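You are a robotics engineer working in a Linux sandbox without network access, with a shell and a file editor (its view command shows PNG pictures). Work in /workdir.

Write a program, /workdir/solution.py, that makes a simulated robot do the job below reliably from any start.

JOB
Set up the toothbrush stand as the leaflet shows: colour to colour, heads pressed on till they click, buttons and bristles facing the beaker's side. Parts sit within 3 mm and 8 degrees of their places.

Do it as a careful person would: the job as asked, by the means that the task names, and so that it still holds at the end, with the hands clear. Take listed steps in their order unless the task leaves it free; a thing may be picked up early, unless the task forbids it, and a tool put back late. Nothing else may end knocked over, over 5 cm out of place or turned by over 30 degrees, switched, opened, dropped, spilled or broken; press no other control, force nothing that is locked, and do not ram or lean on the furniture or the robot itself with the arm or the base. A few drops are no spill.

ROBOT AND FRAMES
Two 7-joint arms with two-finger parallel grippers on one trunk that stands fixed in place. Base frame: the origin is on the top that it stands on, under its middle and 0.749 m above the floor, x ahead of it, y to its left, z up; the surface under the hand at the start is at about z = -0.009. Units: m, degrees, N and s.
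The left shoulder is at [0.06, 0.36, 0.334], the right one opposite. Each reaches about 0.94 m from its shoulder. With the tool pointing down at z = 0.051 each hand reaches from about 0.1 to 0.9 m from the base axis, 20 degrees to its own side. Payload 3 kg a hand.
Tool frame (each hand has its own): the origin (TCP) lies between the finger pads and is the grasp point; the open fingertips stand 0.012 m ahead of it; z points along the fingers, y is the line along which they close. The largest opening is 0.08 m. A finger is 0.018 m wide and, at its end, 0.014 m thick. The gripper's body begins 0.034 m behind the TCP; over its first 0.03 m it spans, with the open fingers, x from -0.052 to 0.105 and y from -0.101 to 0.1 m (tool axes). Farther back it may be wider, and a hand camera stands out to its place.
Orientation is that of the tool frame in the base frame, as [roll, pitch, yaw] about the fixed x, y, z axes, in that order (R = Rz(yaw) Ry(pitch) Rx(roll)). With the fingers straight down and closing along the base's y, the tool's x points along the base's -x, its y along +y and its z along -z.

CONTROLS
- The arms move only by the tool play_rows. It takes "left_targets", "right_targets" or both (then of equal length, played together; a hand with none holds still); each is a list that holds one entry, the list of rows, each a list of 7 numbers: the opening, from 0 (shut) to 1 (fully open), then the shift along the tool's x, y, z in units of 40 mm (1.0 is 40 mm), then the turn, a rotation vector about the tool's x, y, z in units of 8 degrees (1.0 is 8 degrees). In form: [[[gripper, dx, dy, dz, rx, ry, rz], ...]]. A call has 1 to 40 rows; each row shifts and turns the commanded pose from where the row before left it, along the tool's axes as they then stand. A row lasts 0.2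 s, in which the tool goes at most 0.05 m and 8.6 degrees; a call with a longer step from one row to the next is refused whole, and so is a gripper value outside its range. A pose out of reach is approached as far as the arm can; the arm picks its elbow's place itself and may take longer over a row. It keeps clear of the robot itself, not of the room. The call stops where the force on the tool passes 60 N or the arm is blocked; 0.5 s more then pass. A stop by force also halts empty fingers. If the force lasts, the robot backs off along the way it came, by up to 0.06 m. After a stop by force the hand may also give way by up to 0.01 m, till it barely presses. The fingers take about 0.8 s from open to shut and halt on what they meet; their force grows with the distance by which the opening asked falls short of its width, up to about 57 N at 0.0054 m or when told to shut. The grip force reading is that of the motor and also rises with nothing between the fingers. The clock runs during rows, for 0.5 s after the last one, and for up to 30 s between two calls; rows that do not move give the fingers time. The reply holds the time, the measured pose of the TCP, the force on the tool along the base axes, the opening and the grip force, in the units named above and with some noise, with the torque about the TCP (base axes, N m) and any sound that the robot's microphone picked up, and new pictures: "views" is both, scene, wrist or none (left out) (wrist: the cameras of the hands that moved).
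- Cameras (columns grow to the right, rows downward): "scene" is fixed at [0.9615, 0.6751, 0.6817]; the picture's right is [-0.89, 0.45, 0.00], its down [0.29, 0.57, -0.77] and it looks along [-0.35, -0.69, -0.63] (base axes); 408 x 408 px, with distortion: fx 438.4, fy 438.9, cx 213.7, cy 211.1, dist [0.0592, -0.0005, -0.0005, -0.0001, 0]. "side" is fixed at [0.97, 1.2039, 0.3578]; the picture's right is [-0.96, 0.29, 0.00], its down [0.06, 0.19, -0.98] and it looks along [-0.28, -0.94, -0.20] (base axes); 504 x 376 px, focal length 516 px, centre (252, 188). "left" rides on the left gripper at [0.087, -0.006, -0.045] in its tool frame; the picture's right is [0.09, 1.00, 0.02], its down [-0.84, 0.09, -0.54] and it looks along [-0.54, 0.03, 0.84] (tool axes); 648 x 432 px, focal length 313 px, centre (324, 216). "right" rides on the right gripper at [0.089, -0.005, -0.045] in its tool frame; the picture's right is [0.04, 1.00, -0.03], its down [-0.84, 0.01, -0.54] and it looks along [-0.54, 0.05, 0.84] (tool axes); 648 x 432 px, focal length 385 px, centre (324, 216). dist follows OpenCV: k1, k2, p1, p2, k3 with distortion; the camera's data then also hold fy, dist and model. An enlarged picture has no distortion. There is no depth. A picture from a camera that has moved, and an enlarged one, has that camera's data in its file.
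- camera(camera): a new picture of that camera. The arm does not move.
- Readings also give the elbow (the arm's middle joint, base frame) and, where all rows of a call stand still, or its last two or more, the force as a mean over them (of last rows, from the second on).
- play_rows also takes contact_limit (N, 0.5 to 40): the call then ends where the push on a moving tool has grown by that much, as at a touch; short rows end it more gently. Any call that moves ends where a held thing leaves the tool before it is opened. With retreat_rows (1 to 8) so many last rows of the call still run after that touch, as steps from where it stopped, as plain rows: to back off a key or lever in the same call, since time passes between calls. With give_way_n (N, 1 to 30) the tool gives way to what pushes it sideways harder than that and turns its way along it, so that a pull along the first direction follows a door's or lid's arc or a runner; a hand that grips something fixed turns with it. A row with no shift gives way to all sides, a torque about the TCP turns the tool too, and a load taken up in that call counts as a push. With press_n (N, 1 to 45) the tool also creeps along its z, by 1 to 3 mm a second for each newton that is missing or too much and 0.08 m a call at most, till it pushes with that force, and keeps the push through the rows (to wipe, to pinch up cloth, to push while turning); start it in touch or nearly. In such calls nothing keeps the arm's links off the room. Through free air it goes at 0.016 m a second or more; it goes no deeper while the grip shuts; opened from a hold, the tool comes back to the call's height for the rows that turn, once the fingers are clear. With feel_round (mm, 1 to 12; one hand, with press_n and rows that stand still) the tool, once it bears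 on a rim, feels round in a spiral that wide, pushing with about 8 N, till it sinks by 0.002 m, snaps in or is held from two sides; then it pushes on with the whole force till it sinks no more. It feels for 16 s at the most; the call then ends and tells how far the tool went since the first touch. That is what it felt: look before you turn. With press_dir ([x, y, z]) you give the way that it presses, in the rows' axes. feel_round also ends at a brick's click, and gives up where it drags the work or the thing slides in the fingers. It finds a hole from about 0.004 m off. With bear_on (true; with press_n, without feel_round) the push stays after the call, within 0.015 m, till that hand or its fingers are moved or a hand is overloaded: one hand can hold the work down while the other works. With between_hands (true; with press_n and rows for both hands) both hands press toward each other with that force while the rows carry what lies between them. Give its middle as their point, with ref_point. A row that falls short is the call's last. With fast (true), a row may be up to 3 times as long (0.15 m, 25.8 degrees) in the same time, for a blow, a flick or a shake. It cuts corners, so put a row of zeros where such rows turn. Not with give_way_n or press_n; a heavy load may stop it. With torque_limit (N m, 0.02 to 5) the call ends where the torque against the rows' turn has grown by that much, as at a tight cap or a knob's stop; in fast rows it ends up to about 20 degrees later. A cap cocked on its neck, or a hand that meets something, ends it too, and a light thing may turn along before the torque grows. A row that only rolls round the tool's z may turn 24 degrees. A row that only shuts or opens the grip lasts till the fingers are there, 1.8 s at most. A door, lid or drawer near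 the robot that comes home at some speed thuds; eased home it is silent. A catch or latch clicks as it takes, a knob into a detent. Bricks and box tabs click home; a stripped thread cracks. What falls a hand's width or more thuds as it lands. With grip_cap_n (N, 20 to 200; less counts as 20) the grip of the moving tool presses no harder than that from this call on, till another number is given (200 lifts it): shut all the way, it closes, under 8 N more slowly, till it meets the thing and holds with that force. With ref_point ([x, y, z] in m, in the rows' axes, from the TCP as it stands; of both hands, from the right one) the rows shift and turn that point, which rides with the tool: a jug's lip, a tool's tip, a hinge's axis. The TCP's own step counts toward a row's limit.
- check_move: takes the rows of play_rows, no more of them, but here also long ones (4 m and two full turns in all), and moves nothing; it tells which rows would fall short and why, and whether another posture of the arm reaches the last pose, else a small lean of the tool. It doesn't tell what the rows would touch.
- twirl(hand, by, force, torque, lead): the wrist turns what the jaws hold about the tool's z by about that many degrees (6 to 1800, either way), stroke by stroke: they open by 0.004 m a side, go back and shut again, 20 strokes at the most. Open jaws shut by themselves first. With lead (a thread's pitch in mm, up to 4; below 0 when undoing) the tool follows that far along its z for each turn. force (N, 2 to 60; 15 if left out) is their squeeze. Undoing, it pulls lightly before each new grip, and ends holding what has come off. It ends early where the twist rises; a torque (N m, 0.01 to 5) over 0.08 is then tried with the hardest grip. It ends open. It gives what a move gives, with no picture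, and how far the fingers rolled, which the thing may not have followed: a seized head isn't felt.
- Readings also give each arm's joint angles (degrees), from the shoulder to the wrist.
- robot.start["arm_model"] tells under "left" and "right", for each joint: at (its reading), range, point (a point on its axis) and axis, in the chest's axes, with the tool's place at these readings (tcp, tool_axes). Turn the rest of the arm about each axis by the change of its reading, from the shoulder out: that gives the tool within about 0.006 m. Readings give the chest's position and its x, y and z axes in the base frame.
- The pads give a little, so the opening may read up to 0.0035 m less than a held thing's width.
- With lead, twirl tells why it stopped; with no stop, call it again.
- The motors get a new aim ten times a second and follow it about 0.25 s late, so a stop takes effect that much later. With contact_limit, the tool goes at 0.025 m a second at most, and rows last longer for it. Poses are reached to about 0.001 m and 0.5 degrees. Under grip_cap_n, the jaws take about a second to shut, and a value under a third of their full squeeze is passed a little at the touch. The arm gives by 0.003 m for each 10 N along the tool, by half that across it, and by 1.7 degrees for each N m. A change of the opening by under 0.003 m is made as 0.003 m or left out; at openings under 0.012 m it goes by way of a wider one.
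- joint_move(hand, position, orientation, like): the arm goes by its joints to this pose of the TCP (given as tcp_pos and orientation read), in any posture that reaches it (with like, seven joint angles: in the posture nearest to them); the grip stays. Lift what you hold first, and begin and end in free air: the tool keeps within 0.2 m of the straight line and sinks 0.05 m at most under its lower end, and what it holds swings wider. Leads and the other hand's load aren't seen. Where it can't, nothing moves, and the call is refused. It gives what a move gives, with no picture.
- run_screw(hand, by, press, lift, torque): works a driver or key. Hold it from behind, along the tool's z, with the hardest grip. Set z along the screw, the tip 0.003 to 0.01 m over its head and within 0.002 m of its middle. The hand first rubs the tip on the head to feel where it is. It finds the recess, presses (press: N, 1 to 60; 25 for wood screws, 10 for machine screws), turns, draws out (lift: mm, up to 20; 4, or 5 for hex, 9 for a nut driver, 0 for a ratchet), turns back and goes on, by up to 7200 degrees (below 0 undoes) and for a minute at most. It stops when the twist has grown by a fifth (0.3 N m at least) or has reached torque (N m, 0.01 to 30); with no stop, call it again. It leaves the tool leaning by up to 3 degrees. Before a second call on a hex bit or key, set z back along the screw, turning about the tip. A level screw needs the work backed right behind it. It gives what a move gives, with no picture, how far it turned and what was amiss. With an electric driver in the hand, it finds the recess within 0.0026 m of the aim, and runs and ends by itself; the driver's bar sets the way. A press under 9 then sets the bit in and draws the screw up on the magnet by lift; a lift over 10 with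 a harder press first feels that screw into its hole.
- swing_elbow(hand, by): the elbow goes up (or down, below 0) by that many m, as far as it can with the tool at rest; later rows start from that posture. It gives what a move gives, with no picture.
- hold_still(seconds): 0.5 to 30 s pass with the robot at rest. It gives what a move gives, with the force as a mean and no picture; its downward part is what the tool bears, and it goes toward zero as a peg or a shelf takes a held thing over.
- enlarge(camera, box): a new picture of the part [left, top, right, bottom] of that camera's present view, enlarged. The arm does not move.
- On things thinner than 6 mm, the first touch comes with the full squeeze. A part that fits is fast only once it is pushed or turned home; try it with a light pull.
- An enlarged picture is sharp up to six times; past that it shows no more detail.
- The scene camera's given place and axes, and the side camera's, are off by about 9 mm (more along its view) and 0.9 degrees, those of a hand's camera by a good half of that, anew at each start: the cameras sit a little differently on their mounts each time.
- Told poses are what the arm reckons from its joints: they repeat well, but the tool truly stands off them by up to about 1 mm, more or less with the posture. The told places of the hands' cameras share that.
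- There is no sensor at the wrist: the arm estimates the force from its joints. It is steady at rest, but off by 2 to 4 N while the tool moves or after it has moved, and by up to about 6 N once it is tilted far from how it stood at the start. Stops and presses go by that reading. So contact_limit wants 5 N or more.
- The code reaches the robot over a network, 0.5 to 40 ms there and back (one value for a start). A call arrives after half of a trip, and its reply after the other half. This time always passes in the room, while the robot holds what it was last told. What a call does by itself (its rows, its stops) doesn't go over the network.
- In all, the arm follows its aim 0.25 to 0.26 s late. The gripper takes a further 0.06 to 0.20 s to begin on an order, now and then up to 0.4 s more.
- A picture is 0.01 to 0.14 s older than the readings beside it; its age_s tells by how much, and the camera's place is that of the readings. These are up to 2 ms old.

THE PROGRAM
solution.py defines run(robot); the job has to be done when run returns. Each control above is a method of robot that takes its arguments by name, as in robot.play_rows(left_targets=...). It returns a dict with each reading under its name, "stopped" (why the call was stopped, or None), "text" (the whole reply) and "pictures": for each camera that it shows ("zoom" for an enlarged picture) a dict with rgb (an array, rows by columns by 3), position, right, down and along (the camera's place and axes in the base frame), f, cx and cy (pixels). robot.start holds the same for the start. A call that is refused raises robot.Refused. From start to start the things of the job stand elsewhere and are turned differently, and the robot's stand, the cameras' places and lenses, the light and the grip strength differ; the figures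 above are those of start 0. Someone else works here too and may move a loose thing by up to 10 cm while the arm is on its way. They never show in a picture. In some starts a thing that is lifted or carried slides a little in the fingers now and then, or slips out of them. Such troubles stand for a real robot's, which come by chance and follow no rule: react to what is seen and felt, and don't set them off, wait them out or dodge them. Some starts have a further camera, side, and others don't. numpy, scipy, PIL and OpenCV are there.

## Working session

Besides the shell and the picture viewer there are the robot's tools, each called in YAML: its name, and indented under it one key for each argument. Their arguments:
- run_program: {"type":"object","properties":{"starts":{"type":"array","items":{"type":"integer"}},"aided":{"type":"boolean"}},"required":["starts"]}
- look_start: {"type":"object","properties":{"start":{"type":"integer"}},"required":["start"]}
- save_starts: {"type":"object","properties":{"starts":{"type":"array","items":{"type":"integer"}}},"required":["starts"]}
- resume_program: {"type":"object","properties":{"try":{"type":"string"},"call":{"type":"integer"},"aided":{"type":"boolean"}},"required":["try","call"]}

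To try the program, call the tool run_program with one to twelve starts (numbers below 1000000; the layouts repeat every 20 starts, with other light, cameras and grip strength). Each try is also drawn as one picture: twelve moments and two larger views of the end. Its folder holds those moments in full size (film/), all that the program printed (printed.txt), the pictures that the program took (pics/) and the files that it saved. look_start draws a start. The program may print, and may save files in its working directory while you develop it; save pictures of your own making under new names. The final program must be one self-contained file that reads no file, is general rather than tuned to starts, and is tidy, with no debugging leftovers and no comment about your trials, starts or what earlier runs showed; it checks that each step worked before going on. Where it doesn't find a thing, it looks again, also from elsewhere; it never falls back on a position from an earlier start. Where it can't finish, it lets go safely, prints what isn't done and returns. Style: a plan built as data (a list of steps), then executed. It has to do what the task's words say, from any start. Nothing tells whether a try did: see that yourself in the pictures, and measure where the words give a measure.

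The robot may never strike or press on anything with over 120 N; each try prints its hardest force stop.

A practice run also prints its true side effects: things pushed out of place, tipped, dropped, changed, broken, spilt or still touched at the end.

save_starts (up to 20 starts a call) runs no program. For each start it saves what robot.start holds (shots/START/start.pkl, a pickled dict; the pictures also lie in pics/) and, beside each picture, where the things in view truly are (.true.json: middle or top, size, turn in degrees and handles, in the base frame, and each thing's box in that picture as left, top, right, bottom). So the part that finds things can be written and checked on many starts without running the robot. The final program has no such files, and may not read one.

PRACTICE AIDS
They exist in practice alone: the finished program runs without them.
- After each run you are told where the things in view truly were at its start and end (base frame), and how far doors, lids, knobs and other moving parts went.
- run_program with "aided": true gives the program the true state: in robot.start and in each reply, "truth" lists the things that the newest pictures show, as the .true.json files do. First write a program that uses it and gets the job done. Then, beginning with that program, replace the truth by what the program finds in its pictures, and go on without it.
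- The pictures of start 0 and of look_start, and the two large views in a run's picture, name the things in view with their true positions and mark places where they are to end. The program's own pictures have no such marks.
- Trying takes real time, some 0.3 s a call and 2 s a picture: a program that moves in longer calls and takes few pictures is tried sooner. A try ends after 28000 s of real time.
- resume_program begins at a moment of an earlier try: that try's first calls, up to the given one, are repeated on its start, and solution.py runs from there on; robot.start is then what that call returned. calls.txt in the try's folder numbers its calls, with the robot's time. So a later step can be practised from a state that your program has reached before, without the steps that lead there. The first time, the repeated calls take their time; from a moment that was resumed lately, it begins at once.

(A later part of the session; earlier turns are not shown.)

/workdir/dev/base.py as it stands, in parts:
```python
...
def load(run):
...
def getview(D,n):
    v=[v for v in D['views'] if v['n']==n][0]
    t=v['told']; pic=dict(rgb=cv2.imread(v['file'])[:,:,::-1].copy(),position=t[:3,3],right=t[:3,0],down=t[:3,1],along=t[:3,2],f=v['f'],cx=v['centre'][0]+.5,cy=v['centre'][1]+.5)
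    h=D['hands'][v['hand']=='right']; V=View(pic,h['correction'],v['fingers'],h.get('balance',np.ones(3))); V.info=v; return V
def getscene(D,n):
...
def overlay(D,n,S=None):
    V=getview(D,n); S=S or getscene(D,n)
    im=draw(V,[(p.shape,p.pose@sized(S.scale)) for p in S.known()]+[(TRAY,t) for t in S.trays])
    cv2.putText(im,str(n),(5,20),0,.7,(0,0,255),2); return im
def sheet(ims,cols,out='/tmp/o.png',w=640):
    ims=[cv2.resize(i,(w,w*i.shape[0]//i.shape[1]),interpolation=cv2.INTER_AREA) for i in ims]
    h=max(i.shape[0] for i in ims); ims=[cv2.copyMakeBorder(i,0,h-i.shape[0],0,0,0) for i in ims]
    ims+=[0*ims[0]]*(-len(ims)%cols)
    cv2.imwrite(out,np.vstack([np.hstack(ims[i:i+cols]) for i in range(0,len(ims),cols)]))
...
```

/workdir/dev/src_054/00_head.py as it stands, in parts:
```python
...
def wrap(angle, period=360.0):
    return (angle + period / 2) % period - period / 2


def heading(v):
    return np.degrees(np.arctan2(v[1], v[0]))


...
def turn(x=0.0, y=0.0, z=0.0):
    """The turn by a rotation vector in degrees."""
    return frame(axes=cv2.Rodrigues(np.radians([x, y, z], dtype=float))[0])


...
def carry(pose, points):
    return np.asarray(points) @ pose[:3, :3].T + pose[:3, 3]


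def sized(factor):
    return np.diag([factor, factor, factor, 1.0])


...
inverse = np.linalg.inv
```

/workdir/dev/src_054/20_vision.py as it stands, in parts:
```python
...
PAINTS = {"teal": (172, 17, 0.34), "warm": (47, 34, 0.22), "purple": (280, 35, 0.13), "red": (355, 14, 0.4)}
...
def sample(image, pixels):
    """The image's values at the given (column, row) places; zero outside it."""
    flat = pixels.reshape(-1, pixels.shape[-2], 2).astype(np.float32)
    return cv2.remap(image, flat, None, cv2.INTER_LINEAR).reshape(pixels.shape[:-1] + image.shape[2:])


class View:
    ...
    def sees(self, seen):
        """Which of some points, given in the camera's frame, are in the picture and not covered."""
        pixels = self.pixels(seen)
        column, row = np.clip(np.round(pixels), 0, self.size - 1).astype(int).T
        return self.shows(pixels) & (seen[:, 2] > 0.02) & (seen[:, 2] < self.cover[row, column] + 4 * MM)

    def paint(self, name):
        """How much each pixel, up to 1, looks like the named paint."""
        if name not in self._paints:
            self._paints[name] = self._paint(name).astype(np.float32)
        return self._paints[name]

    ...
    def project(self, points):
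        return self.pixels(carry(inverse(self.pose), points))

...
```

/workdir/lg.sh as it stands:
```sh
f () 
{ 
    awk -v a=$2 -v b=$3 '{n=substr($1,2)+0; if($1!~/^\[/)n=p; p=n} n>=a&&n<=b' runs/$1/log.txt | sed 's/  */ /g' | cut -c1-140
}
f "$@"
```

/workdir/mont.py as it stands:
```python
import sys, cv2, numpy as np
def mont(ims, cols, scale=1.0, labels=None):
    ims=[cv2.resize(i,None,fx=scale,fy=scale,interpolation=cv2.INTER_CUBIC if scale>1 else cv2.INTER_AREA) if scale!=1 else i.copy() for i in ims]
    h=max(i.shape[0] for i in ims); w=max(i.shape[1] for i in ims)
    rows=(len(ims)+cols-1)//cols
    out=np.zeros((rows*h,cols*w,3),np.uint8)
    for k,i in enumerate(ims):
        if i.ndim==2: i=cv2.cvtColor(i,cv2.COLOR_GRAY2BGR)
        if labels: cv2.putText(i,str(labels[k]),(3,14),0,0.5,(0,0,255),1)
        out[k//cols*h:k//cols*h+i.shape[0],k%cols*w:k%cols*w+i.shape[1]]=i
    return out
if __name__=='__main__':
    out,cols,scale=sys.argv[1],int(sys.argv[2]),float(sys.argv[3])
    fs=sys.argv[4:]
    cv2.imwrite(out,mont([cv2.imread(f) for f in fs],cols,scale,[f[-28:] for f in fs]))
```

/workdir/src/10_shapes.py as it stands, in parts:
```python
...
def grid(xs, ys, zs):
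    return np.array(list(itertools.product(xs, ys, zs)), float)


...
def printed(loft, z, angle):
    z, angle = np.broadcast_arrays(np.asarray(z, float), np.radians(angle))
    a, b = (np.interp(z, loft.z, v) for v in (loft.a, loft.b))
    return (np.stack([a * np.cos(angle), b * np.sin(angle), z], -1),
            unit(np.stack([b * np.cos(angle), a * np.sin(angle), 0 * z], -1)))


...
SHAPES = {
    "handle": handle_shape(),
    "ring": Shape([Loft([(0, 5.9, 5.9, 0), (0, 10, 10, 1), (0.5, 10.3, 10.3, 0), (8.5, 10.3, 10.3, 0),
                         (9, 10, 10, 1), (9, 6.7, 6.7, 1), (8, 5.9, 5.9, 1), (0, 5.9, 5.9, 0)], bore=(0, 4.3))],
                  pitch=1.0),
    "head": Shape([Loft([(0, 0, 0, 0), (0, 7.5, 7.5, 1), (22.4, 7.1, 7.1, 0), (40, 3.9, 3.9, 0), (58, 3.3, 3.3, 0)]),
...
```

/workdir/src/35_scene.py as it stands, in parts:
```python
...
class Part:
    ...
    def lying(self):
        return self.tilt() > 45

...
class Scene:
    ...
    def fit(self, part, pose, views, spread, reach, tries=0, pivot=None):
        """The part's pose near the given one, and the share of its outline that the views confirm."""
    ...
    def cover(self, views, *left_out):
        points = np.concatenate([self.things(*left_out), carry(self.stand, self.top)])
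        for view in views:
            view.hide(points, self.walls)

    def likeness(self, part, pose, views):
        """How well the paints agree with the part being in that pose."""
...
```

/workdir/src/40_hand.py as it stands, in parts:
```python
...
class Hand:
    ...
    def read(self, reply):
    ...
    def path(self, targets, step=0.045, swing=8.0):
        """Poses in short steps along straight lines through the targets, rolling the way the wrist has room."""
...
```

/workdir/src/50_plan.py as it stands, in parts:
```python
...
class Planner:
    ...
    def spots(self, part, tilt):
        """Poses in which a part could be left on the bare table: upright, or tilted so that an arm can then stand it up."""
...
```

View /tmp/o.png

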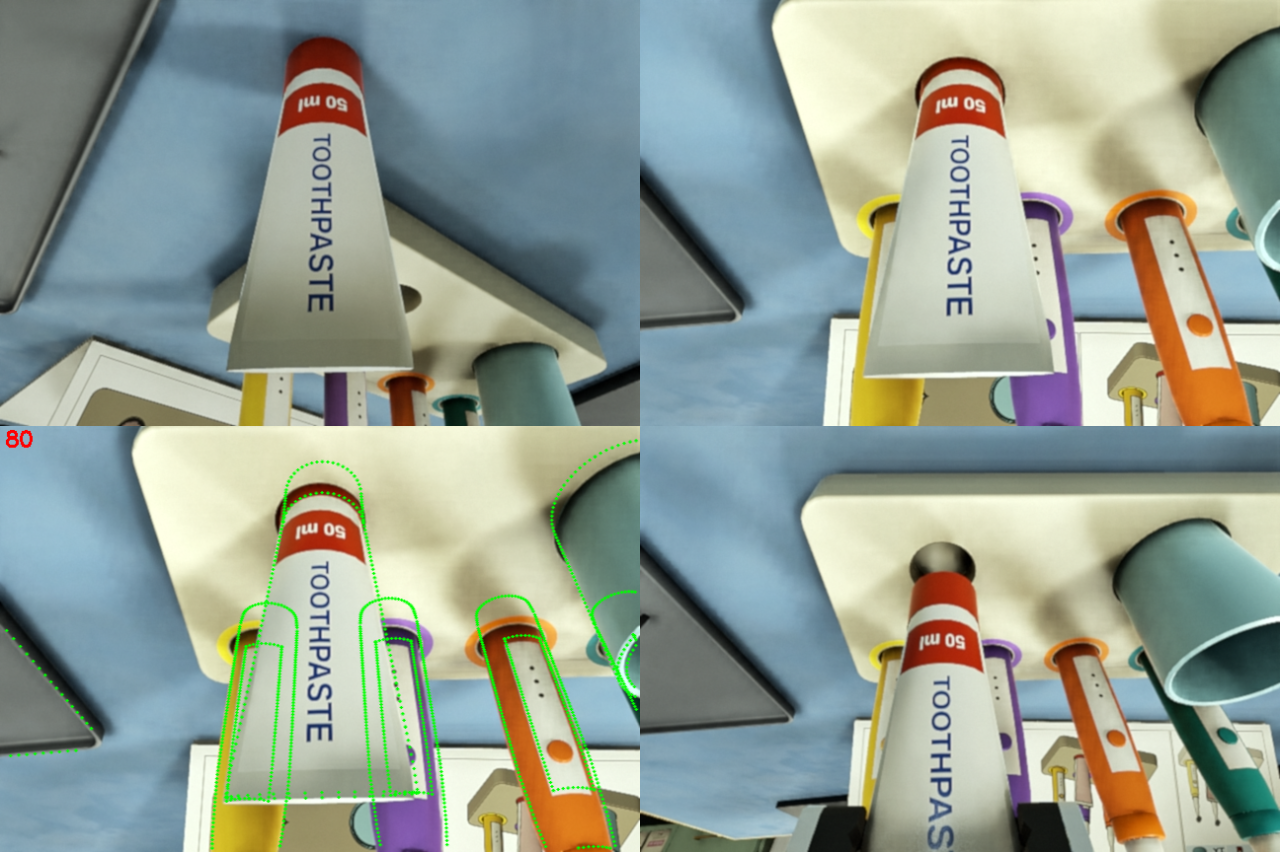

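```bash
cd /workdir && bash lg.sh 062_start337 462 690 | grep -v unwind | cut -c1-160 | head -90; cat src/30_search.py | sed -n 1,60p
```

```text
[462 p80] STEP fit tube None 1 635.8 606.3
[476 p84] tray 0.89 [ 516. -234.7 -0.2]
[476 p84] tray 1.00 [534.9 361.1 -0.2]
[476 p84] follow stand 0.85 [ 0.7 0.5 -0. ] [ 0. -0. -0.]
[476 p84] tube 0.40 0.65 [532.2 101.3 3.2] 1.0
[477 p85] closer 0.36 [533.6 100.8 3.5] 1.0
[477 p85] tube 0.40 0.06 [438.2 -5.3 -6.2] 1.0
[477 p85] tube 0.38 0.11 [489.1 28. -11.2] 1.0
[477 p85] tube 0.35 0.04 [501.3 34.7 -6.4] 1.0
[477 p85] tube 0.40 0.65 [532.2 101.3 3.2] 1.0
[478 p86] closer 0.32 [533.7 100.8 3.6] 1.0
[478 p86] tube 0.49 0.25 [375.6 245.5 24.3] 0.08
[478 p86] tube 0.47 0.47 [385.1 225.3 45.5] -0.28
[493 p91] tray 0.88 [ 514.9 -236.6 -0.2]
[493 p91] follow stand 0.86 [ 0.9 0.3 -0. ] [ 0. -0. 0.]
[493 p91] tube 0.39 0.64 [532. 100.4 3.5] 1.0
[494 p92] closer 0.32 [531.4 101.6 2.1] 1.0
[494 p92] tube 0.37 0.22 [525.7 100.1 -7.7] 1.0
[494 p92] tube 0.35 0.23 [528.3 105. -7.1] 1.0
[494 p92] tube 0.34 0.09 [233.8 304.1 -6.2] 1.0
[494 p92] tube 0.32 0.07 [485.9 84.6 -10.5] 1.0
[494 p92] tube 0.30 0.08 [228.6 315.7 -8.3] 1.0
[494 p92] tube 0.39 0.64 [532. 100.4 3.5] 1.0
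[495 p93] closer 0.40 [531.4 101.6 2. ] 1.0
[495 p93] tube 0.49 0.57 [403.9 -30.1 18.2] 0.11
[496 p94] tube 0.48 0.15 [377.1 -41.2 1.2] 0.08
[496 p94] tube 0.46 0.28 [408.1 -46.3 31. ] -0.0
[496 p94] tube 0.45 0.10 [394.8 -52.8 12.5] -0.07
[496 p94] tube 0.44 0.00 [548.3 -63.4 8.5] -0.0
[516 p98] tray 0.96 [534.6 362. -0.2]
[516 p98] follow stand 0.76 [ 0.4 1.5 -0. ] [-0. -0. 0.]
[516 p98] tube 0.30 0.56 [530.9 102.4 3.5] 1.0
[517 p99] closer 0.45 [531.1 102.1 3.1] 1.0
[517 p99] tube 0.40 0.38 [532.7 103. -5.2] 1.0
[518 p100] closer 0.40 [531.5 101.1 1. ] 1.0
[518 p100] tube 0.38 0.21 [514.7 74.8 -6.3] 1.0
[518 p100] tube 0.37 0.04 [498. 157. -8.] 1.0
[518 p100] tube 0.36 -0.00 [492.5 126.7 -4. ] 1.0
[518 p100] tube 0.35 0.37 [535.3 91.8 -6. ] 1.0
[519 p101] closer 0.18 [535.5 93.9 -2.5] 1.0
[519 p101] tube 0.30 0.56 [530.9 102.4 3.5] 1.0
[520 p102] closer 0.43 [531.1 102. 3. ] 1.0
[520 p102] tube 0.41 0.06 [498.3 133. 21.1] 1.0
[520 p102] tube 0.40 0.33 [536.5 21.8 13.6] -0.05
[520 p102] tube 0.38 0.18 [462.6 158.8 27.8] -0.03
[520 p102] tube 0.37 0.09 [448.8 93.5 27.1] -0.03
[520 p102] tube 0.36 0.12 [571.4 39.3 2.8] 0.03
[542 p106] tray 1.00 [ 515.7 -239. -0.2]
[542 p106] follow stand 0.88 [ 2.3 -0.7 -0. ] [-0. -0. -0.3]
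[542 p106] tube 0.45 0.09 [ 165.9 -378. -4.9] 1.0
[542 p106] tube 0.43 0.10 [ 159.7 -401.3 -9.7] 1.0
[542 p106] tube 0.42 0.05 [ 152.2 -331.8 -4.2] 1.0
[542 p106] tube 0.41 0.04 [ 173. -341.1 -6.7] 1.0
[542 p106] tube 0.41 0.08 [ 173.7 -371.1 -6.1] 1.0
[542 p106] tube 0.49 0.49 [ 262.2 -179.5 13.2] -0.08
[543 p107] closer 0.61 [ 262.9 -175.4 17.3] -0.12
[543 p107] sits tube [-205.6 -326.7 15.3] 71.4 71.4 96.8
[543 p107] SETBACK there is no way to take the tube
 TRUTH off by 4: marker ring [0.436, -0.02, 0.115] 78.0 0
[543 p107] STEP fit tube None 2 719.3 745.4
[563 p111] tray 0.97 [ 514. -238.9 -0.2]
[563 p111] follow stand 0.84 [-1.7 -0.1 0. ] [ 0. -0. 0.2]
[563 p111] tube 0.51 0.57 [ 258.3 -167.3 -0.6] 0.09
[564 p112] tube 0.50 0.60 [ 249.5 -166.4 6.8] -0.03
[565 p113] tube 0.50 0.25 [ 270.1 -185.8 12.9] -0.04
[565 p113] tube 0.49 0.53 [ 233.7 -161.1 3.8] -0.0
[566 p114] tube 0.48 0.41 [ 243.3 -173.4 14.5] -0.1
[597 p119] tray 1.00 [ 515.3 -239.1 -0.2]
[597 p119] follow stand 0.89 [-1.5 0. 0. ] [-0. -0. 0.3]
[597 p119] tube 0.44 0.15 [468.2 -2.8 -6. ] 1.0
[597 p119] tube 0.43 0.16 [455.2 -43.3 -3.4] 1.0
[597 p119] tube 0.41 0.16 [ 163.7 -404.2 -6.9] 1.0
[597 p119] tube 0.41 0.24 [476.5 16.4 -6.6] 1.0
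[597 p119] tube 0.40 0.34 [466.2 -15. -9.9] 1.0
[597 p119] tube 0.48 0.40 [406.4 -36.4 26. ] 0.05
[598 p120] closer 0.51 [403.8 -30.6 16.6] 0.17
[598 p120] tube 0.45 0.19 [412.6 -17.2 25.4] -0.03
[598 p120] tube 0.44 0.18 [564.5 37.9 28.6] 0.01
[598 p120] tube 0.43 0.26 [563.7 -68.3 25.5] 0.05
[598 p120] tube 0.42 0.26 [414.8 -74.9 30.1] -0.03
[618 p124] tray 0.91 [ 515.2 -235.9 -0.2]
[618 p124] follow stand 0.86 [-1.4 0.9 0. ] [0. 0. 0.3]
[618 p124] tube 0.36 0.20 [528.8 99.9 -6.9] 1.0
[618 p124] tube 0.32 0.13 [510.9 84.9 -7.4] 1.0
[618 p124] tube 0.32 0.28 [534.1 102.5 -4.9] 1.0
[618 p124] tube 0.45 0.10 [388. -54.3 14.1] -0.09
[618 p124] tube 0.45 0.32 [406.9 -45.7 29.1] 0.03
[618 p124] tube 0.44 -0.00 [549. -62.9 8.8] 0.01
[638 p128] tray 0.99 [534.6 362. -0.2]
[638 p128] follow stand 0.76 [-2. 2. 0.] [-0. 0. 0.2]


# ---------------------------------------------------------------- searching

class Chart:
    """What several views agree on, as level maps of each paint."""

    def __init__(self, views, low, high, cell):
        self.views, self.cell = views, cell
        self.low = np.array(low, float)
        self.counts = np.ceil((high - self.low) / cell).astype(int)
        self.clear = [np.float32(view.cover > 2) for view in views]
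        self.paints, self.layers = {}, {}

    def layer(self, paint, z):
        key = paint, round(z / self.cell / 2)
        if paint not in self.paints:
            self.paints[paint] = [np.dstack([view.paint(paint) * clear, clear])
                                  for view, clear in zip(self.views, self.clear)]
        if key not in self.layers:
            plane = np.array([[0, self.cell, self.low[0]], [self.cell, 0, self.low[1]], [0, 0, z], [0, 0, 1]])
            total = 0
            for view, image in zip(self.views, self.paints[paint]):
                lens = np.array([[view.f, 0, view.centre[0]], [0, view.f, view.centre[1]], [0, 0, 1]])
                total = total + cv2.warpPerspective(image, lens @ inverse(view.pose)[:3] @ plane,
                                                    tuple(int(n) for n in self.counts[::-1]),
                                                    flags=cv2.INTER_LINEAR | cv2.WARP_INVERSE_MAP)
            self.layers[key] = total[..., 0] / (total[..., 1] + 0.3)
        return self.layers[key]

    def find(self, looks, scale, placings, count, apart):
        """The best places for a pattern, as pairs (score, pose).

        looks are triples (paint, weight, points in mm); each placing is tried at every cell of the chart.
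        """
        rows, columns = self.counts
        best, which = np.full((rows, columns), -9, np.float32), np.zeros((rows, columns), int)
        for k, placing in enumerate(placings):
            score = np.zeros_like(best)
            for paint, weight, points in looks:
                for x, y, z in carry(placing @ sized(scale), points):
                    i, j = round(x / self.cell), round(y / self.cell)
                    if abs(i) < rows and abs(j) < columns:
                        seen = self.layer(paint, z)[max(i, 0):rows + min(i, 0), max(j, 0):columns + min(j, 0)]
                        score[max(-i, 0):rows - max(i, 0), max(-j, 0):columns - max(j, 0)] += weight / len(points) * seen
            which[score > best] = k
            best = np.maximum(best, score)
        best, found = cv2.GaussianBlur(best, (0, 0), 1.0), []
        for _ in range(count):
            i, j = np.unravel_index(np.argmax(best), best.shape)
            found.append((float(best[i, j]), shift(*self.low + np.array([i, j]) * self.cell) @ placings[which[i, j]]))
            cv2.circle(best, (int(j), int(i)), int(apart / self.cell), -9, -1)
        return found


def fit_stand(view, pose, scale, spread, reach, tries):
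    x, share, _ = align_widely([view], STAND, lambda x, v: inverse(v.pose) @ pose @ nudge(x) @ sized(scale),
                               spread, reach, tries, 0.92)
    return pose @ nudge(x), share
```

```bash
cd /workdir && python3 - <<'E'
exec(open('dev/base.py').read())
D=load('062_start337')
for n in (78,80,85,92,99):
    S=getscene(D,80 if n>80 else n); V=getview(D,n); p=S.parts['tube',None]
    S.cover([V],p); pose,sh=S.fit(p,p.pose,[V],[.002,.002,.001,.5,.5,4],.002,4)
    zs=np.arange(0,70,2.)
    a=heading(carry(inverse(pose),V.pose[:3,3]))
    for da in (0,-50,50):
        pts,_=printed(SHAPES['tube'].lofts[0],zs,a+da)
        r=sample(V.paint('red'),V.project(carry(pose@sized(S.scale),pts)))
        print(n,'%.2f'%sh,'%4.0f'%(a+da),''.join('#' if v>.5 else '.' for v in r))
sheet([overlay(D,n) for n in (85,92,99,107,112,113)],3,w=500)
E
```

```text
78 0.93   -2 .##########....#.#####.............
78 0.93  -52 .##########.....########...........
78 0.93   48 ##########......########...........
80 0.81   -2 ...................................
80 0.81  -52 ...................................
80 0.81   48 ...................................
85 0.67 -165 ...................................
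85 0.67 -215 ...................................
85 0.67 -115 ...................................
92 0.69  159 ...................................
92 0.69  109 ...................................
92 0.69  209 ...................................
99 0.85  131 ......#####........................
99 0.85   81 ...................................
99 0.85  181 ...................................
```

View /tmp/o.png

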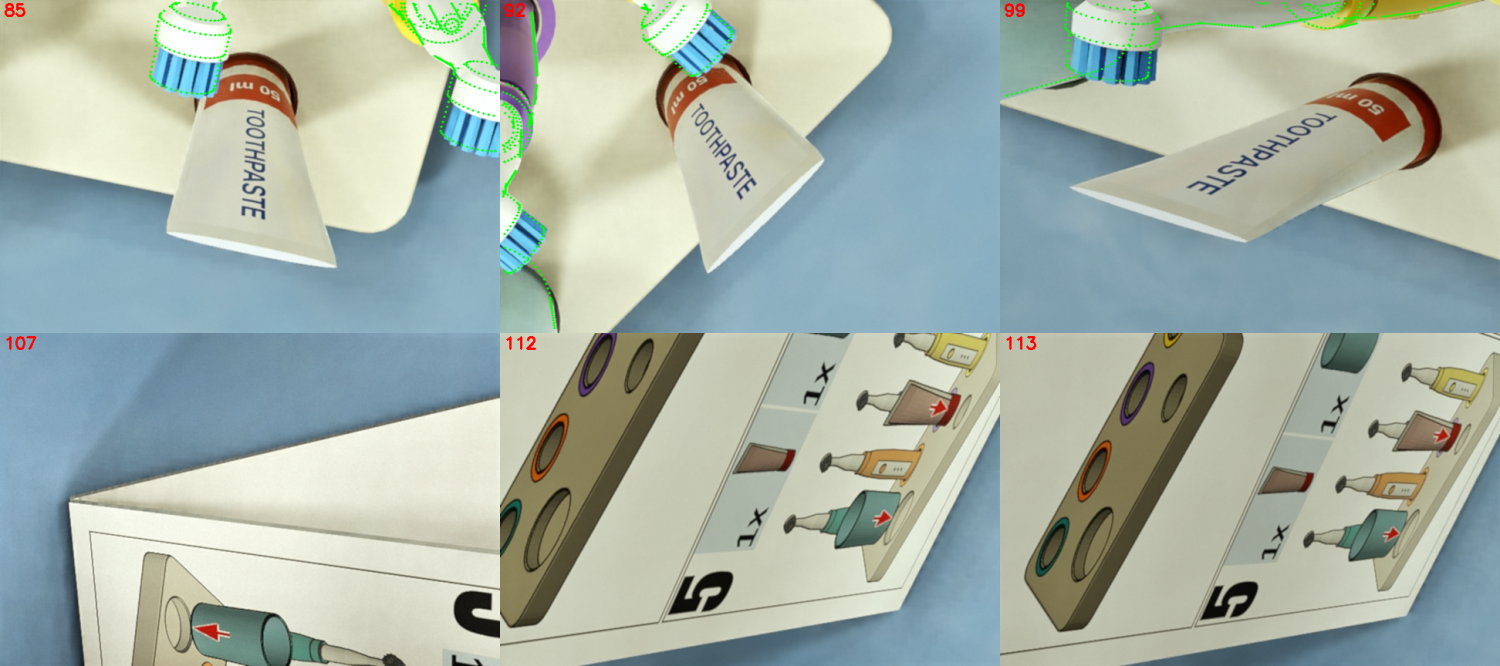

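```bash
cd /workdir && cat > dev/hues2.py <<'E'
exec(open('dev/base.py').read())
import re
def hsv(V):
    rgb = cv2.GaussianBlur(V.rgb.astype(np.float32), (0, 0), 0.7)
    return cv2.cvtColor((rgb + 4) * np.float32(V.balance / 255), cv2.COLOR_RGB2HSV)
out={}
for d in sorted(glob.glob('runs/0[3-6]*_start*')):
    run=os.path.basename(d)
    if not os.path.exists(d+'/data.pkl') or not os.path.exists(d+'/log.txt'): continue
    try: D=load(run)
    except Exception as e: continue
    if len(D['views'])!=len(glob.glob(d+'/pics/*_zoom.png')): continue
    for m in re.finditer(r'p(\d+)\] look (tube|handle|ring)(?: \((\w+)\))? ([\d.]+) ([-\d.]+)',open(d+'/log.txt').read()):
        n=int(m[1])
        if float(m[4])<.7: continue
        try: S=getscene(D,n); V=getview(D,n)
        except Exception: continue
        p=S.parts[m[2],m[3]]
        if p.pose is None or p.lying(): continue
        a=heading(carry(inverse(p.pose),V.pose[:3,3]))
        if m[2]=='tube': pts=np.concatenate([printed(SHAPES['tube'].lofts[0],np.array([32,33,44.]),a+da)[0] for da in (-30,0,30)])
        elif m[2]=='handle': pts=np.concatenate([printed(SHAPES['handle'].lofts[0],np.array([104,108,112.]),a+da)[0] for da in (-30,0,30)])
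        else: pts=carry(turn(z=a),grid([10.2],[-2,0,2],[3,5,7]))
        px=np.clip(np.round(V.project(carry(p.pose@sized(S.scale),pts))).astype(int),0,V.size-1)
        c=hsv(V)[px[:,1],px[:,0]]; c=c[c[:,1]>=np.median(c[:,1])]
        out.setdefault((m[2],m[3]),[]).append((np.median(wrap(c[:,0])%360 if m[2]!='tube' else wrap(c[:,0])),np.median(c[:,1]),np.median(c[:,2]),float(m[5]),run,n))
for k,v in sorted(out.items(),key=str):
    a=np.array([x[:4] for x in v]); q=(0,1,5,50,95,99,100)
    print(k,len(v),'hue',np.percentile(a[:,0],q).round(),'sat',np.percentile(a[:,1],q[:4]).round(2),'like',np.percentile(a[:,3],q[:4]).round(2))
pickle.dump(out,open('/tmp/hues.pkl','wb'))
E
OMP_NUM_THREADS=1 python3 dev/hues2.py
```

```text
('handle', 'orange') 143 hue [17. 18. 19. 24. 31. 34. 36.] sat [0.76 0.77 0.8  0.89] like [0.29 0.42 0.53 0.9 ]
('handle', 'purple') 147 hue [256. 256. 258. 267. 275. 281. 288.] sat [0.4  0.42 0.46 0.53] like [0.43 0.48 0.52 1.03]
('handle', 'teal') 147 hue [161. 162. 168. 176. 186. 187. 188.] sat [0.7  0.72 0.74 0.81] like [0.17 0.2  0.41 0.94]
('handle', 'yellow') 146 hue [41. 42. 43. 48. 54. 58. 61.] sat [0.72 0.73 0.74 0.84] like [0.56 0.58 0.7  1.02]
('ring', 'orange') 109 hue [ 12.  16.  19.  27.  35. 173. 235.] sat [0.04 0.04 0.66 0.88] like [0.61 0.64 0.76 1.12]
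('ring', 'purple') 113 hue [251. 255. 258. 268. 276. 278. 283.] sat [0.31 0.31 0.41 0.52] like [0.84 0.86 0.91 1.08]
('ring', 'teal') 99 hue [ 95. 139. 165. 176. 188. 190. 201.] sat [0.06 0.08 0.51 0.79] like [0.3  0.67 0.85 1.07]
('ring', 'yellow') 115 hue [ 39.  41.  44.  50. 105. 203. 212.] sat [0.05 0.07 0.27 0.81] like [0.49 0.63 0.66 1.03]
('tube', None) 115 hue [-78. -31.  -7.   5.  11.  14.  15.] sat [0.02 0.16 0.28 0.78] like [0.04 0.15 0.24 0.52]
```

```bash
cd /workdir && bash lg.sh 062_start333 236 330 | grep -v unwind | cut -c1-170 | head -70; echo; bash lg.sh 062_start325 385 440 | grep -v unwind | cut -c1-170 | head -70
```

```text
[239 p49] look ring (teal) 1.00 1.36 [ 0.6 -0.3 0. ] [-1.1 -1.5 0. ]
[240 p49] pick ring (teal) left 2.6 [508.1 298.3 17. ] lean 35 turn 163 open 27.9
[243 p49] gripped 18.9 of 20.9 0.0 
[249 p50] in hand 0.88 [-0. 0.4 0.2] [-0.3 1.4 -0. ] w 18.9
[249 p50] handle 0.68 [-0.5 -1.1 -0.2]
[251 p50] lowered [ 0.2 -0.4 1.2] [-0.1 0.8 0.6] 29.5
[254 p51] look ring (teal) 0.99 1.22 [-0.3 0.4 2.4] [-0.2 -0.1 0.3]
[254 p51] sits ring (teal) [0.1 0. 3.6] 0.0 0.0 0.2
[254 p51] SETBACK the ring (teal) does not sit right
[255 p51] STEP fit ring yellow 0 362.1 287.7
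[255 p51] sits ring (yellow) [ 67.1 329.6 -128. ] 0.0 0.0 0.0
[265 p52] look ring (yellow) 0.98 1.36 [-0.5 -0.1 0.8] [1.5 1.9 0. ]
[266 p52] pick ring (yellow) left 2.7 [405.3 444.7 13.3] lean 35 turn -59 open 27.9
[269 p52] gripped 18.9 of 20.9 0.0 
[275 p53] in hand 0.88 [-0.1 -0.3 -0.1] [-0.1 3.1 0. ] w 18.9
[275 p53] handle 0.95 [ 0.1 -0. 0.1]
[277 p53] lowered [ 1. -0.2 1.1] [0.5 0.1 2.4] 29.5
[280 p54] look ring (yellow) 0.98 0.90 [-0.8 0.3 1.5] [0.2 0.1 0.3]
[280 p54] sits ring (yellow) [0.2 0.3 2.7] 0.0 0.0 0.2
[280 p54] STEP fit ring teal 1 401.5 287.7
[280 p54] sits ring (teal) [0.1 0. 3.6] 0.0 0.0 0.2
[280 p54] SETBACK there is no way to take the ring (teal)
 TRUTH off by 117: marker ring [0.45, -0.064, 0.129] -121.0 0
[281 p54] STEP fit ring teal 2 405.2 287.7
[301 p58] tray 0.91 [ 531.5 -225.4 5.7]
[301 p58] follow stand 0.99 [-0. -0.1 0. ] [-0. 0. -0.]
[301 p58] ring (teal) 0.89 0.78 [450. -64.5 124.6] 1.0
[302 p59] closer 0.92 [450. -64.1 125.6] 1.0
[302 p59] ring (teal) 0.89 0.78 [450. -64.5 124.6] 1.0
[303 p60] closer 0.93 [450. -64.1 125.5] 1.0
[325 p64] tray 0.93 [ 531.3 -226.4 5.7]
[325 p64] follow stand 0.99 [ 0.3 -0.5 -0. ] [-0. 0. -0.]
[325 p64] ring (teal) 1.08 0.82 [450.8 -64.7 124.8] 1.0
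[326 p65] closer 0.98 [450.5 -65.1 124.8] 1.0
[326 p65] sits ring (teal) [ 0.3 -0.3 1.1] 0.0 0.0 0.0
[326 p65] STEP fit ring orange 0 470.2 444.9
[326 p65] sits ring (orange) [ 221.3 386.1 -122.8] 0.0 0.0 0.0
[327 p65] setting aside tube

[387 p67] in hand 0.92 [0.1 0.2 0. ] [ 0.4 -0. 0. ] w 6.8
[387 p67] handle 0.89 [ 0.3 0.2 -0.4]
[389 p67] lowered [ 0.5 -0.1 12.7] [-0.1 0.6 -1.6] 19.6
[390 p67] stage 20 5.7
[391 p67] heard snap
[391 p67] stage 33 -0.2
[391 p67] pressed 30.6 True [ 3.3 -1.4 -0.2]
[395 p68] look head (yellow) 0.81 0.55 [-1.5 -0.1 0.1] [ 0.3 0.4 -0. ]
[395 p68] sits head (yellow) [-1. 0.3 0.1] 0.0 0.0 0.5
[395 p68] STEP inspect head None 0 556.5 292.3
[403 p70] follow stand 0.99 [-0.2 0.8 0. ] [-0. -0. -0.1]
[403 p70] panel 0.0 0.00
[403 p70] look handle (teal) 0.92 0.84 [-2.7 -1. -1. ] [ 0.3 -0.2 0.3]
[403 p70] panel 0.0 0.00
[403 p70] look handle (orange) 0.93 0.86 [-2.2 -1. -1.5] [ 0.3 -0.4 -0.3]
[403 p70] panel 0.0 0.00
[403 p70] look handle (purple) 0.88 0.48 [-1.7 -0. -0.8] [-0. -0.6 0.9]
[403 p70] panel 0.0 0.00
[403 p70] look handle (yellow) 0.85 0.95 [-1.4 1.6 -0.2] [ 0.1 -0.6 -1.6]
[403 p70] look ring (teal) 0.73 1.00 [-0.2 0.8 -0.1] [-0.6 -0.1 0.4]
[403 p70] sits ring (teal) [-0.7 0.3 -0.4] 0.0 0.0 0.8
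[403 p70] look ring (orange) 0.57 0.88 [-0.9 0.4 2.7] [-0. 0.1 0.1]
[403 p70] sits ring (orange) [-0.5 -0.6 1.7] 0.0 0.0 0.6
[403 p70] look ring (purple) 0.76 0.90 [-0.2 0.1 0.4] [-0.9 -0. 0.2]
[403 p70] sits ring (purple) [ 0.6 -0.3 0.1] 0.0 0.0 1.0
[403 p70] look ring (yellow) 0.68 0.89 [-0.1 0. -1. ] [-0.5 0. 0.3]
[403 p70] sits ring (yellow) [ 0.8 0.5 -0.2] 0.0 0.0 0.4
[403 p70] look head (teal) 0.83 0.46 [ 0.6 0.7 -0.3] [ 0.2 -0.4 0.4]
[403 p70] sits head (teal) [-0.6 0.4 -0.2] 0.1 0.1 0.5
[403 p70] look head (orange) 0.84 0.47 [1.3 0.3 0.8] [ 0.2 -0. -2.6]
[403 p70] sits head (orange) [ 1.1 -0.2 0.4] -6.4 6.4 0.4
[403 p70] look head (purple) 0.84 0.48 [ 0.2 0.4 -0.2] [-0.3 -0.1 -4.6]
[403 p70] sits head (purple) [0.5 0.3 0.1] -4.2 4.2 0.2
[403 p70] look head (yellow) 0.87 0.43 [1.3 0.4 0.3] [ 0.2 0. -0.1]
[403 p70] sits head (yellow) [1.2 0.6 0.4] -0.1 1.1 0.7
[403 p70] SETBACK a part is out of place
[403 p70] STEP fit head orange 0.5 569.2 292.3
[403 p70] sits head (orange) [ 1.1 -0.2 0.4] -6.4 6.4 0.4
[407 p71] look head (orange) 0.84 0.58 [-1.5 -0.7 -1.1] [-0.2 -0.1 2.4]
[408 p71] pick head (orange) left 0.2 [482.4 80.6 181.2] lean 0 turn 180 open 20.5
[411 p71] gripped 7.1 of 7.7 0.0 
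[412 p71] pressed -1.5 True [-0.2 -0.5 -0.6]
[416 p72] look head (orange) 0.84 0.52 [-0.9 0.2 -0.4] [-0.1 -0.2 -0.2]
[416 p72] sits head (orange) [-0.8 -0.4 -0.4] -0.3 0.3 0.2
[416 p72] STEP inspect head None 1 597.6 292.3
[424 p74] follow stand 0.99 [-0.2 0.7 0. ] [-0. -0. -0.1]
[424 p74] panel 0.0 0.00
[424 p74] look handle (teal) 0.92 0.85 [-3. -1.3 -0.8] [ 0.2 -0.3 0.1]
[424 p74] panel 0.0 0.00
[424 p74] look handle (orange) 0.91 0.86 [-2.7 -0.5 -1.5] [ 0.4 -0.4 0.6]
[424 p74] panel 0.0 0.00
[424 p74] look handle (purple) 0.91 0.48 [-1.9 -0.1 -0.9] [ 0. -0.3 -0.1]
[424 p74] panel 0.0 0.00
[424 p74] look handle (yellow) 0.84 0.96 [-1.6 1.4 -0.2] [ 0.1 -0.2 0.2]
[424 p74] look ring (teal) 0.74 0.98 [-0.3 0.6 -0.1] [-0.6 -0.1 0.3]
[424 p74] sits ring (teal) [-0.9 0.1 -0.5] 0.0 0.0 0.8
[424 p74] look ring (orange) 0.60 0.90 [-1.2 1.3 2.2] [ 0.3 -0.6 0. ]
[424 p74] sits ring (orange) [-0.7 0.3 1.2] 0.0 0.0 0.2
[424 p74] look ring (purple) 0.72 0.89 [-0.4 0.1 0.5] [-0.6 0.2 0.2]
[424 p74] sits ring (purple) [ 0.3 -0.3 0.1] 0.0 0.0 1.0
[424 p74] look ring (yellow) 0.74 0.90 [-0.3 -0.1 -1. ] [-0.4 0.2 0.3]
[424 p74] sits ring (yellow) [ 0.6 0.4 -0.2] 0.0 0.0 0.4
[424 p74] look head (teal) 0.80 0.52 [0.9 0.7 0.3] [-0.1 -0.1 1.2]
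[424 p74] sits head (teal) [-0.3 0.4 0.4] 0.9 0.9 0.2
[424 p74] look head (orange) 0.85 0.45 [1.3 0.8 0.6] [ 0.2 0.1 -0.2]
[424 p74] sits head (orange) [0.5 0.3 0.2] -0.5 0.5 0.1
[424 p74] look head (purple) 0.85 0.49 [ 0. 0.3 -0.2] [-0.2 -0.1 -3.2]
[424 p74] sits head (purple) [0.2 0.2 0.1] -2.9 2.9 0.2
[424 p74] look head (yellow) 0.87 0.41 [0.7 0.5 0. ] [ 0.2 -0.2 -0.1]
[424 p74] sits head (yellow) [0.6 0.7 0.1] -0.1 0.9 0.5
```

```bash
cd /workdir && cat > /tmp/h3.py <<'E'
exec(open('dev/base.py').read())
out=pickle.load(open('/tmp/hues.pkl','rb'))
for k in (('handle','teal'),('ring','teal'),('tube',None)):
    for x in sorted(out[k],key=lambda x:x[3])[:8]: print(k,np.round(x[:4],2),x[4:])
def hsv(V):
    rgb = cv2.GaussianBlur(V.rgb.astype(np.float32), (0, 0), 0.7)
    return cv2.cvtColor((rgb + 4) * np.float32(V.balance / 255), cv2.COLOR_RGB2HSV)
rows=[]
for run in sorted({x[4] for x in out['handle','teal']}):
    D=load(run); n0=D['n0']; S=getscene(D,n0+9); cs=[]
    for n in range(n0,n0+8):
        V=getview(D,n); S.cover([V]); ok=V.sees(carry(inverse(V.pose),S.spots))
        if ok.sum()<10: continue
        px=np.round(V.project(S.spots[ok])).astype(int); c=hsv(V)[px[:,1],px[:,0]]; cs.append((np.percentile(c[:,0],20),np.percentile(c[:,1],90)))
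    cs=np.array(cs)
    rows.append((cs[:,0].min(),cs[:,1].max(),np.max([x[0] for x in out['handle','teal'] if x[4]==run]),run))
for r in sorted(rows)[:14]: print(np.round(r[:3],2),r[3])
print(np.percentile([r[1] for r in rows],(0,50,90,100)))
E
OMP_NUM_THREADS=1 python3 /tmp/h3.py; ls dev
```

```text
('handle', 'teal') [177.89   0.8    0.36   0.17] ('048_start310', 141)
('handle', 'teal') [179.09   0.8    0.39   0.17] ('048_start310', 149)
('handle', 'teal') [177.22   0.82   0.32   0.23] ('054_start309', 150)
('handle', 'teal') [161.27   0.74   0.41   0.26] ('062_start333', 135)
('handle', 'teal') [178.34   0.81   0.36   0.4 ] ('048_start310', 113)
('handle', 'teal') [162.34   0.75   0.38   0.4 ] ('062_start333', 143)
('handle', 'teal') [188.19   0.89   0.5    0.41] ('044_start280', 31)
('handle', 'teal') [178.43   0.8    0.38   0.41] ('048_start310', 127)
('ring', 'teal') [177.59   0.74   0.61   0.3 ] ('052_start306', 47)
('ring', 'teal') [188.27   0.82   0.6    0.68] ('048_start285', 53)
('ring', 'teal') [188.18   0.8    0.58   0.7 ] ('052_start285', 53)
('ring', 'teal') [187.39   0.8    0.61   0.8 ] ('044_start285', 53)
('ring', 'teal') [174.67   0.78   0.5    0.83] ('062_start337', 60)
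('ring', 'teal') [189.04   0.86   0.42   0.85] ('052_start285', 51)
('ring', 'teal') [189.2    0.86   0.37   0.86] ('044_start285', 51)
('ring', 'teal') [185.02   0.78   0.37   0.86] ('044_start291', 47)
('tube', None) [12.46  0.9   0.73  0.04] ('062_start337', 80)
('tube', None) [-5.45  0.16  0.72  0.15] ('031_start163', 70)
('tube', None) [6.74 0.92 0.41 0.15] ('054_start304', 88)
('tube', None) [8.99 0.91 0.59 0.16] ('062_start337', 78)
('tube', None) [-0.69  0.3   0.77  0.22] ('031_start163', 68)
('tube', None) [10.67  0.67  0.66  0.23] ('048_start303', 113)
('tube', None) [14.62  0.79  0.8   0.25] ('042_start241', 87)
('tube', None) [-77.71   0.16   1.06   0.26] ('041_start233', 73)
[164.7    0.22 169.53] 041_start207
[168.29   0.19 174.39] 041_start212
[177.63   0.26 188.19] 044_start280
[178.27   0.18 181.86] 042_start241
[180.04   0.27 177.6 ] 054_start309
[183.01   0.23 175.7 ] 042_start244
[184.12   0.24 167.05] 041_start235
[189.36   0.28 174.17] 062_start329
[189.48   0.43 169.62] 041_start233
[193.36   0.3  177.89] 062_start328
[193.4    0.25 167.27] 062_start333
[194.2    0.27 179.  ] 062_start325
[197.07   0.27 173.09] 042_start255
[199.2    0.23 176.57] 031_start163
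[0.18 0.33 0.41 0.47]
acc.py
base.py
cal5.pkl
cals.pkl
collect.py
cruisesim.py
drift.py
ed.py
exp1.py
exp2.py
exp3.py
exp_arm.py
final.py
final_043.py
harness.py
heads.py
hues2.py
iksim.py
inhand.py
inhand2.py
lib0.py
mkres.py
plansim.py
props.py
resume.py
src_014
src_016
src_026
src_031
src_041
src_043
src_054
src_old
t1.py
t10.py
t11.py
t12.py
t13.py
t2.py
t3.py
t4.py
t5.py
t6.py
t7.py
t8.py
t9.py
turns.py
twist.py
x_drop.py
x_ik.py
x_lever.py
x_pry.py
x_rake.py
x_rel.py
x_rest.py
x_riders.py
x_rings.py
x_slid.py
x_twist.py
x_twist2.py
x_twist3.py
```

```bash
cd /workdir && cp -r src dev/src_062 && cat > /tmp/h4.py <<'E'
exec(open('dev/base.py').read())
out=pickle.load(open('/tmp/hues.pkl','rb'))
cases=[x[4:] for x in out['tube',None]]
rows=[]; last=None
for run,n in cases+[('062_start337',k) for k in (85,92,99)]:
    if run!=last: D=load(run); last=run
    S=getscene(D,min(n,80) if run=='062_start337' else n); p=S.parts['tube',None]; r=[]
    V=getview(D,n); S.cover([V],p); pose,sh=S.fit(p,p.pose,[V],[.002,.002,.001,.5,.5,4],.002,4)
    for red in ((355,14,.4),(3,17,.4),(3,17,.3)):
        PAINTS['red']=red; V._paints={}
        r.append(S.likeness(p,pose,[V]))
    facing=pose@turn(z=heading(carry(inverse(pose),V.pose[:3,3])))
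    def near(paint,rad,hs): return sample(V.paint(paint),V.project(carry(facing@sized(S.scale),grid([rad],[-2,0,2],hs)))).mean()
    r+=[near('red',14.5,[18.5]),near('red',14,[32,35,41,44]),near('red',14,[18.5,32,44]),near('red',12,[56,70])]
    rows.append((r,run,n,sh))
a=np.array([r[0] for r in rows]); print(np.percentile(a,(0,2,5,10,25,50,90,100),axis=0))
for r in sorted(rows,key=lambda r:r[0][2])[:14]: print(np.round(r[0],2),r[1:])
E
OMP_NUM_THREADS=1 python3 /tmp/h4.py
```

```text
[[0.04 0.15 0.15 0.   0.   0.26 0.  ]
 [0.15 0.21 0.22 0.99 0.   0.33 0.  ]
 [0.23 0.27 0.31 1.   0.   0.33 0.  ]
 [0.29 0.35 0.41 1.   0.66 0.71 0.  ]
 [0.36 0.42 0.46 1.   0.85 0.99 0.  ]
 [0.5  0.55 0.62 1.   0.9  1.   0.  ]
 [0.8  0.87 0.93 1.   0.98 1.   0.  ]
 [1.16 1.16 1.16 1.   1.   1.   0.  ]]
[0.15 0.15 0.15 1.   0.9  1.   0.  ] ('054_start304', 88, np.float64(0.8246753246753247))
[0.15 0.15 0.16 1.   0.   0.33 0.  ] ('031_start163', 70, np.float64(0.8855721393034826))
[0.21 0.21 0.21 0.   0.5  0.33 0.  ] ('062_start337', 92, np.float64(0.6931818181818182))
[0.22 0.22 0.23 1.   0.   0.33 0.  ] ('031_start163', 68, np.float64(0.8507462686567164))
[0.24 0.24 0.24 1.   0.73 0.87 0.  ] ('062_start337', 85, np.float64(0.6708860759493671))
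[0.24 0.29 0.29 1.   1.   1.   0.  ] ('062_start337', 99, np.float64(0.8491620111731844))
[0.26 0.26 0.31 1.   0.   0.26 0.  ] ('041_start233', 73, np.float64(0.8636363636363636))
[0.35 0.35 0.35 1.   0.   0.33 0.  ] ('038_start193', 12, np.float64(0.9346733668341709))
[0.35 0.35 0.35 1.   0.   0.33 0.  ] ('038_start193', 14, np.float64(0.93))
[0.32 0.37 0.39 1.   0.9  0.97 0.  ] ('054_start301', 150, np.float64(0.8776595744680851))
[0.25 0.37 0.4  1.   0.99 0.99 0.  ] ('042_start241', 87, np.float64(0.8555555555555555))
[0.33 0.37 0.41 1.   0.97 1.   0.  ] ('054_start314', 87, np.float64(0.8457142857142858))
[0.38 0.38 0.41 1.   1.   1.   0.  ] ('052_start306', 130, np.float64(0.907608695652174))
[0.35 0.35 0.41 1.   0.92 0.96 0.  ] ('062_start333', 143, np.float64(0.8641304347826086))
```

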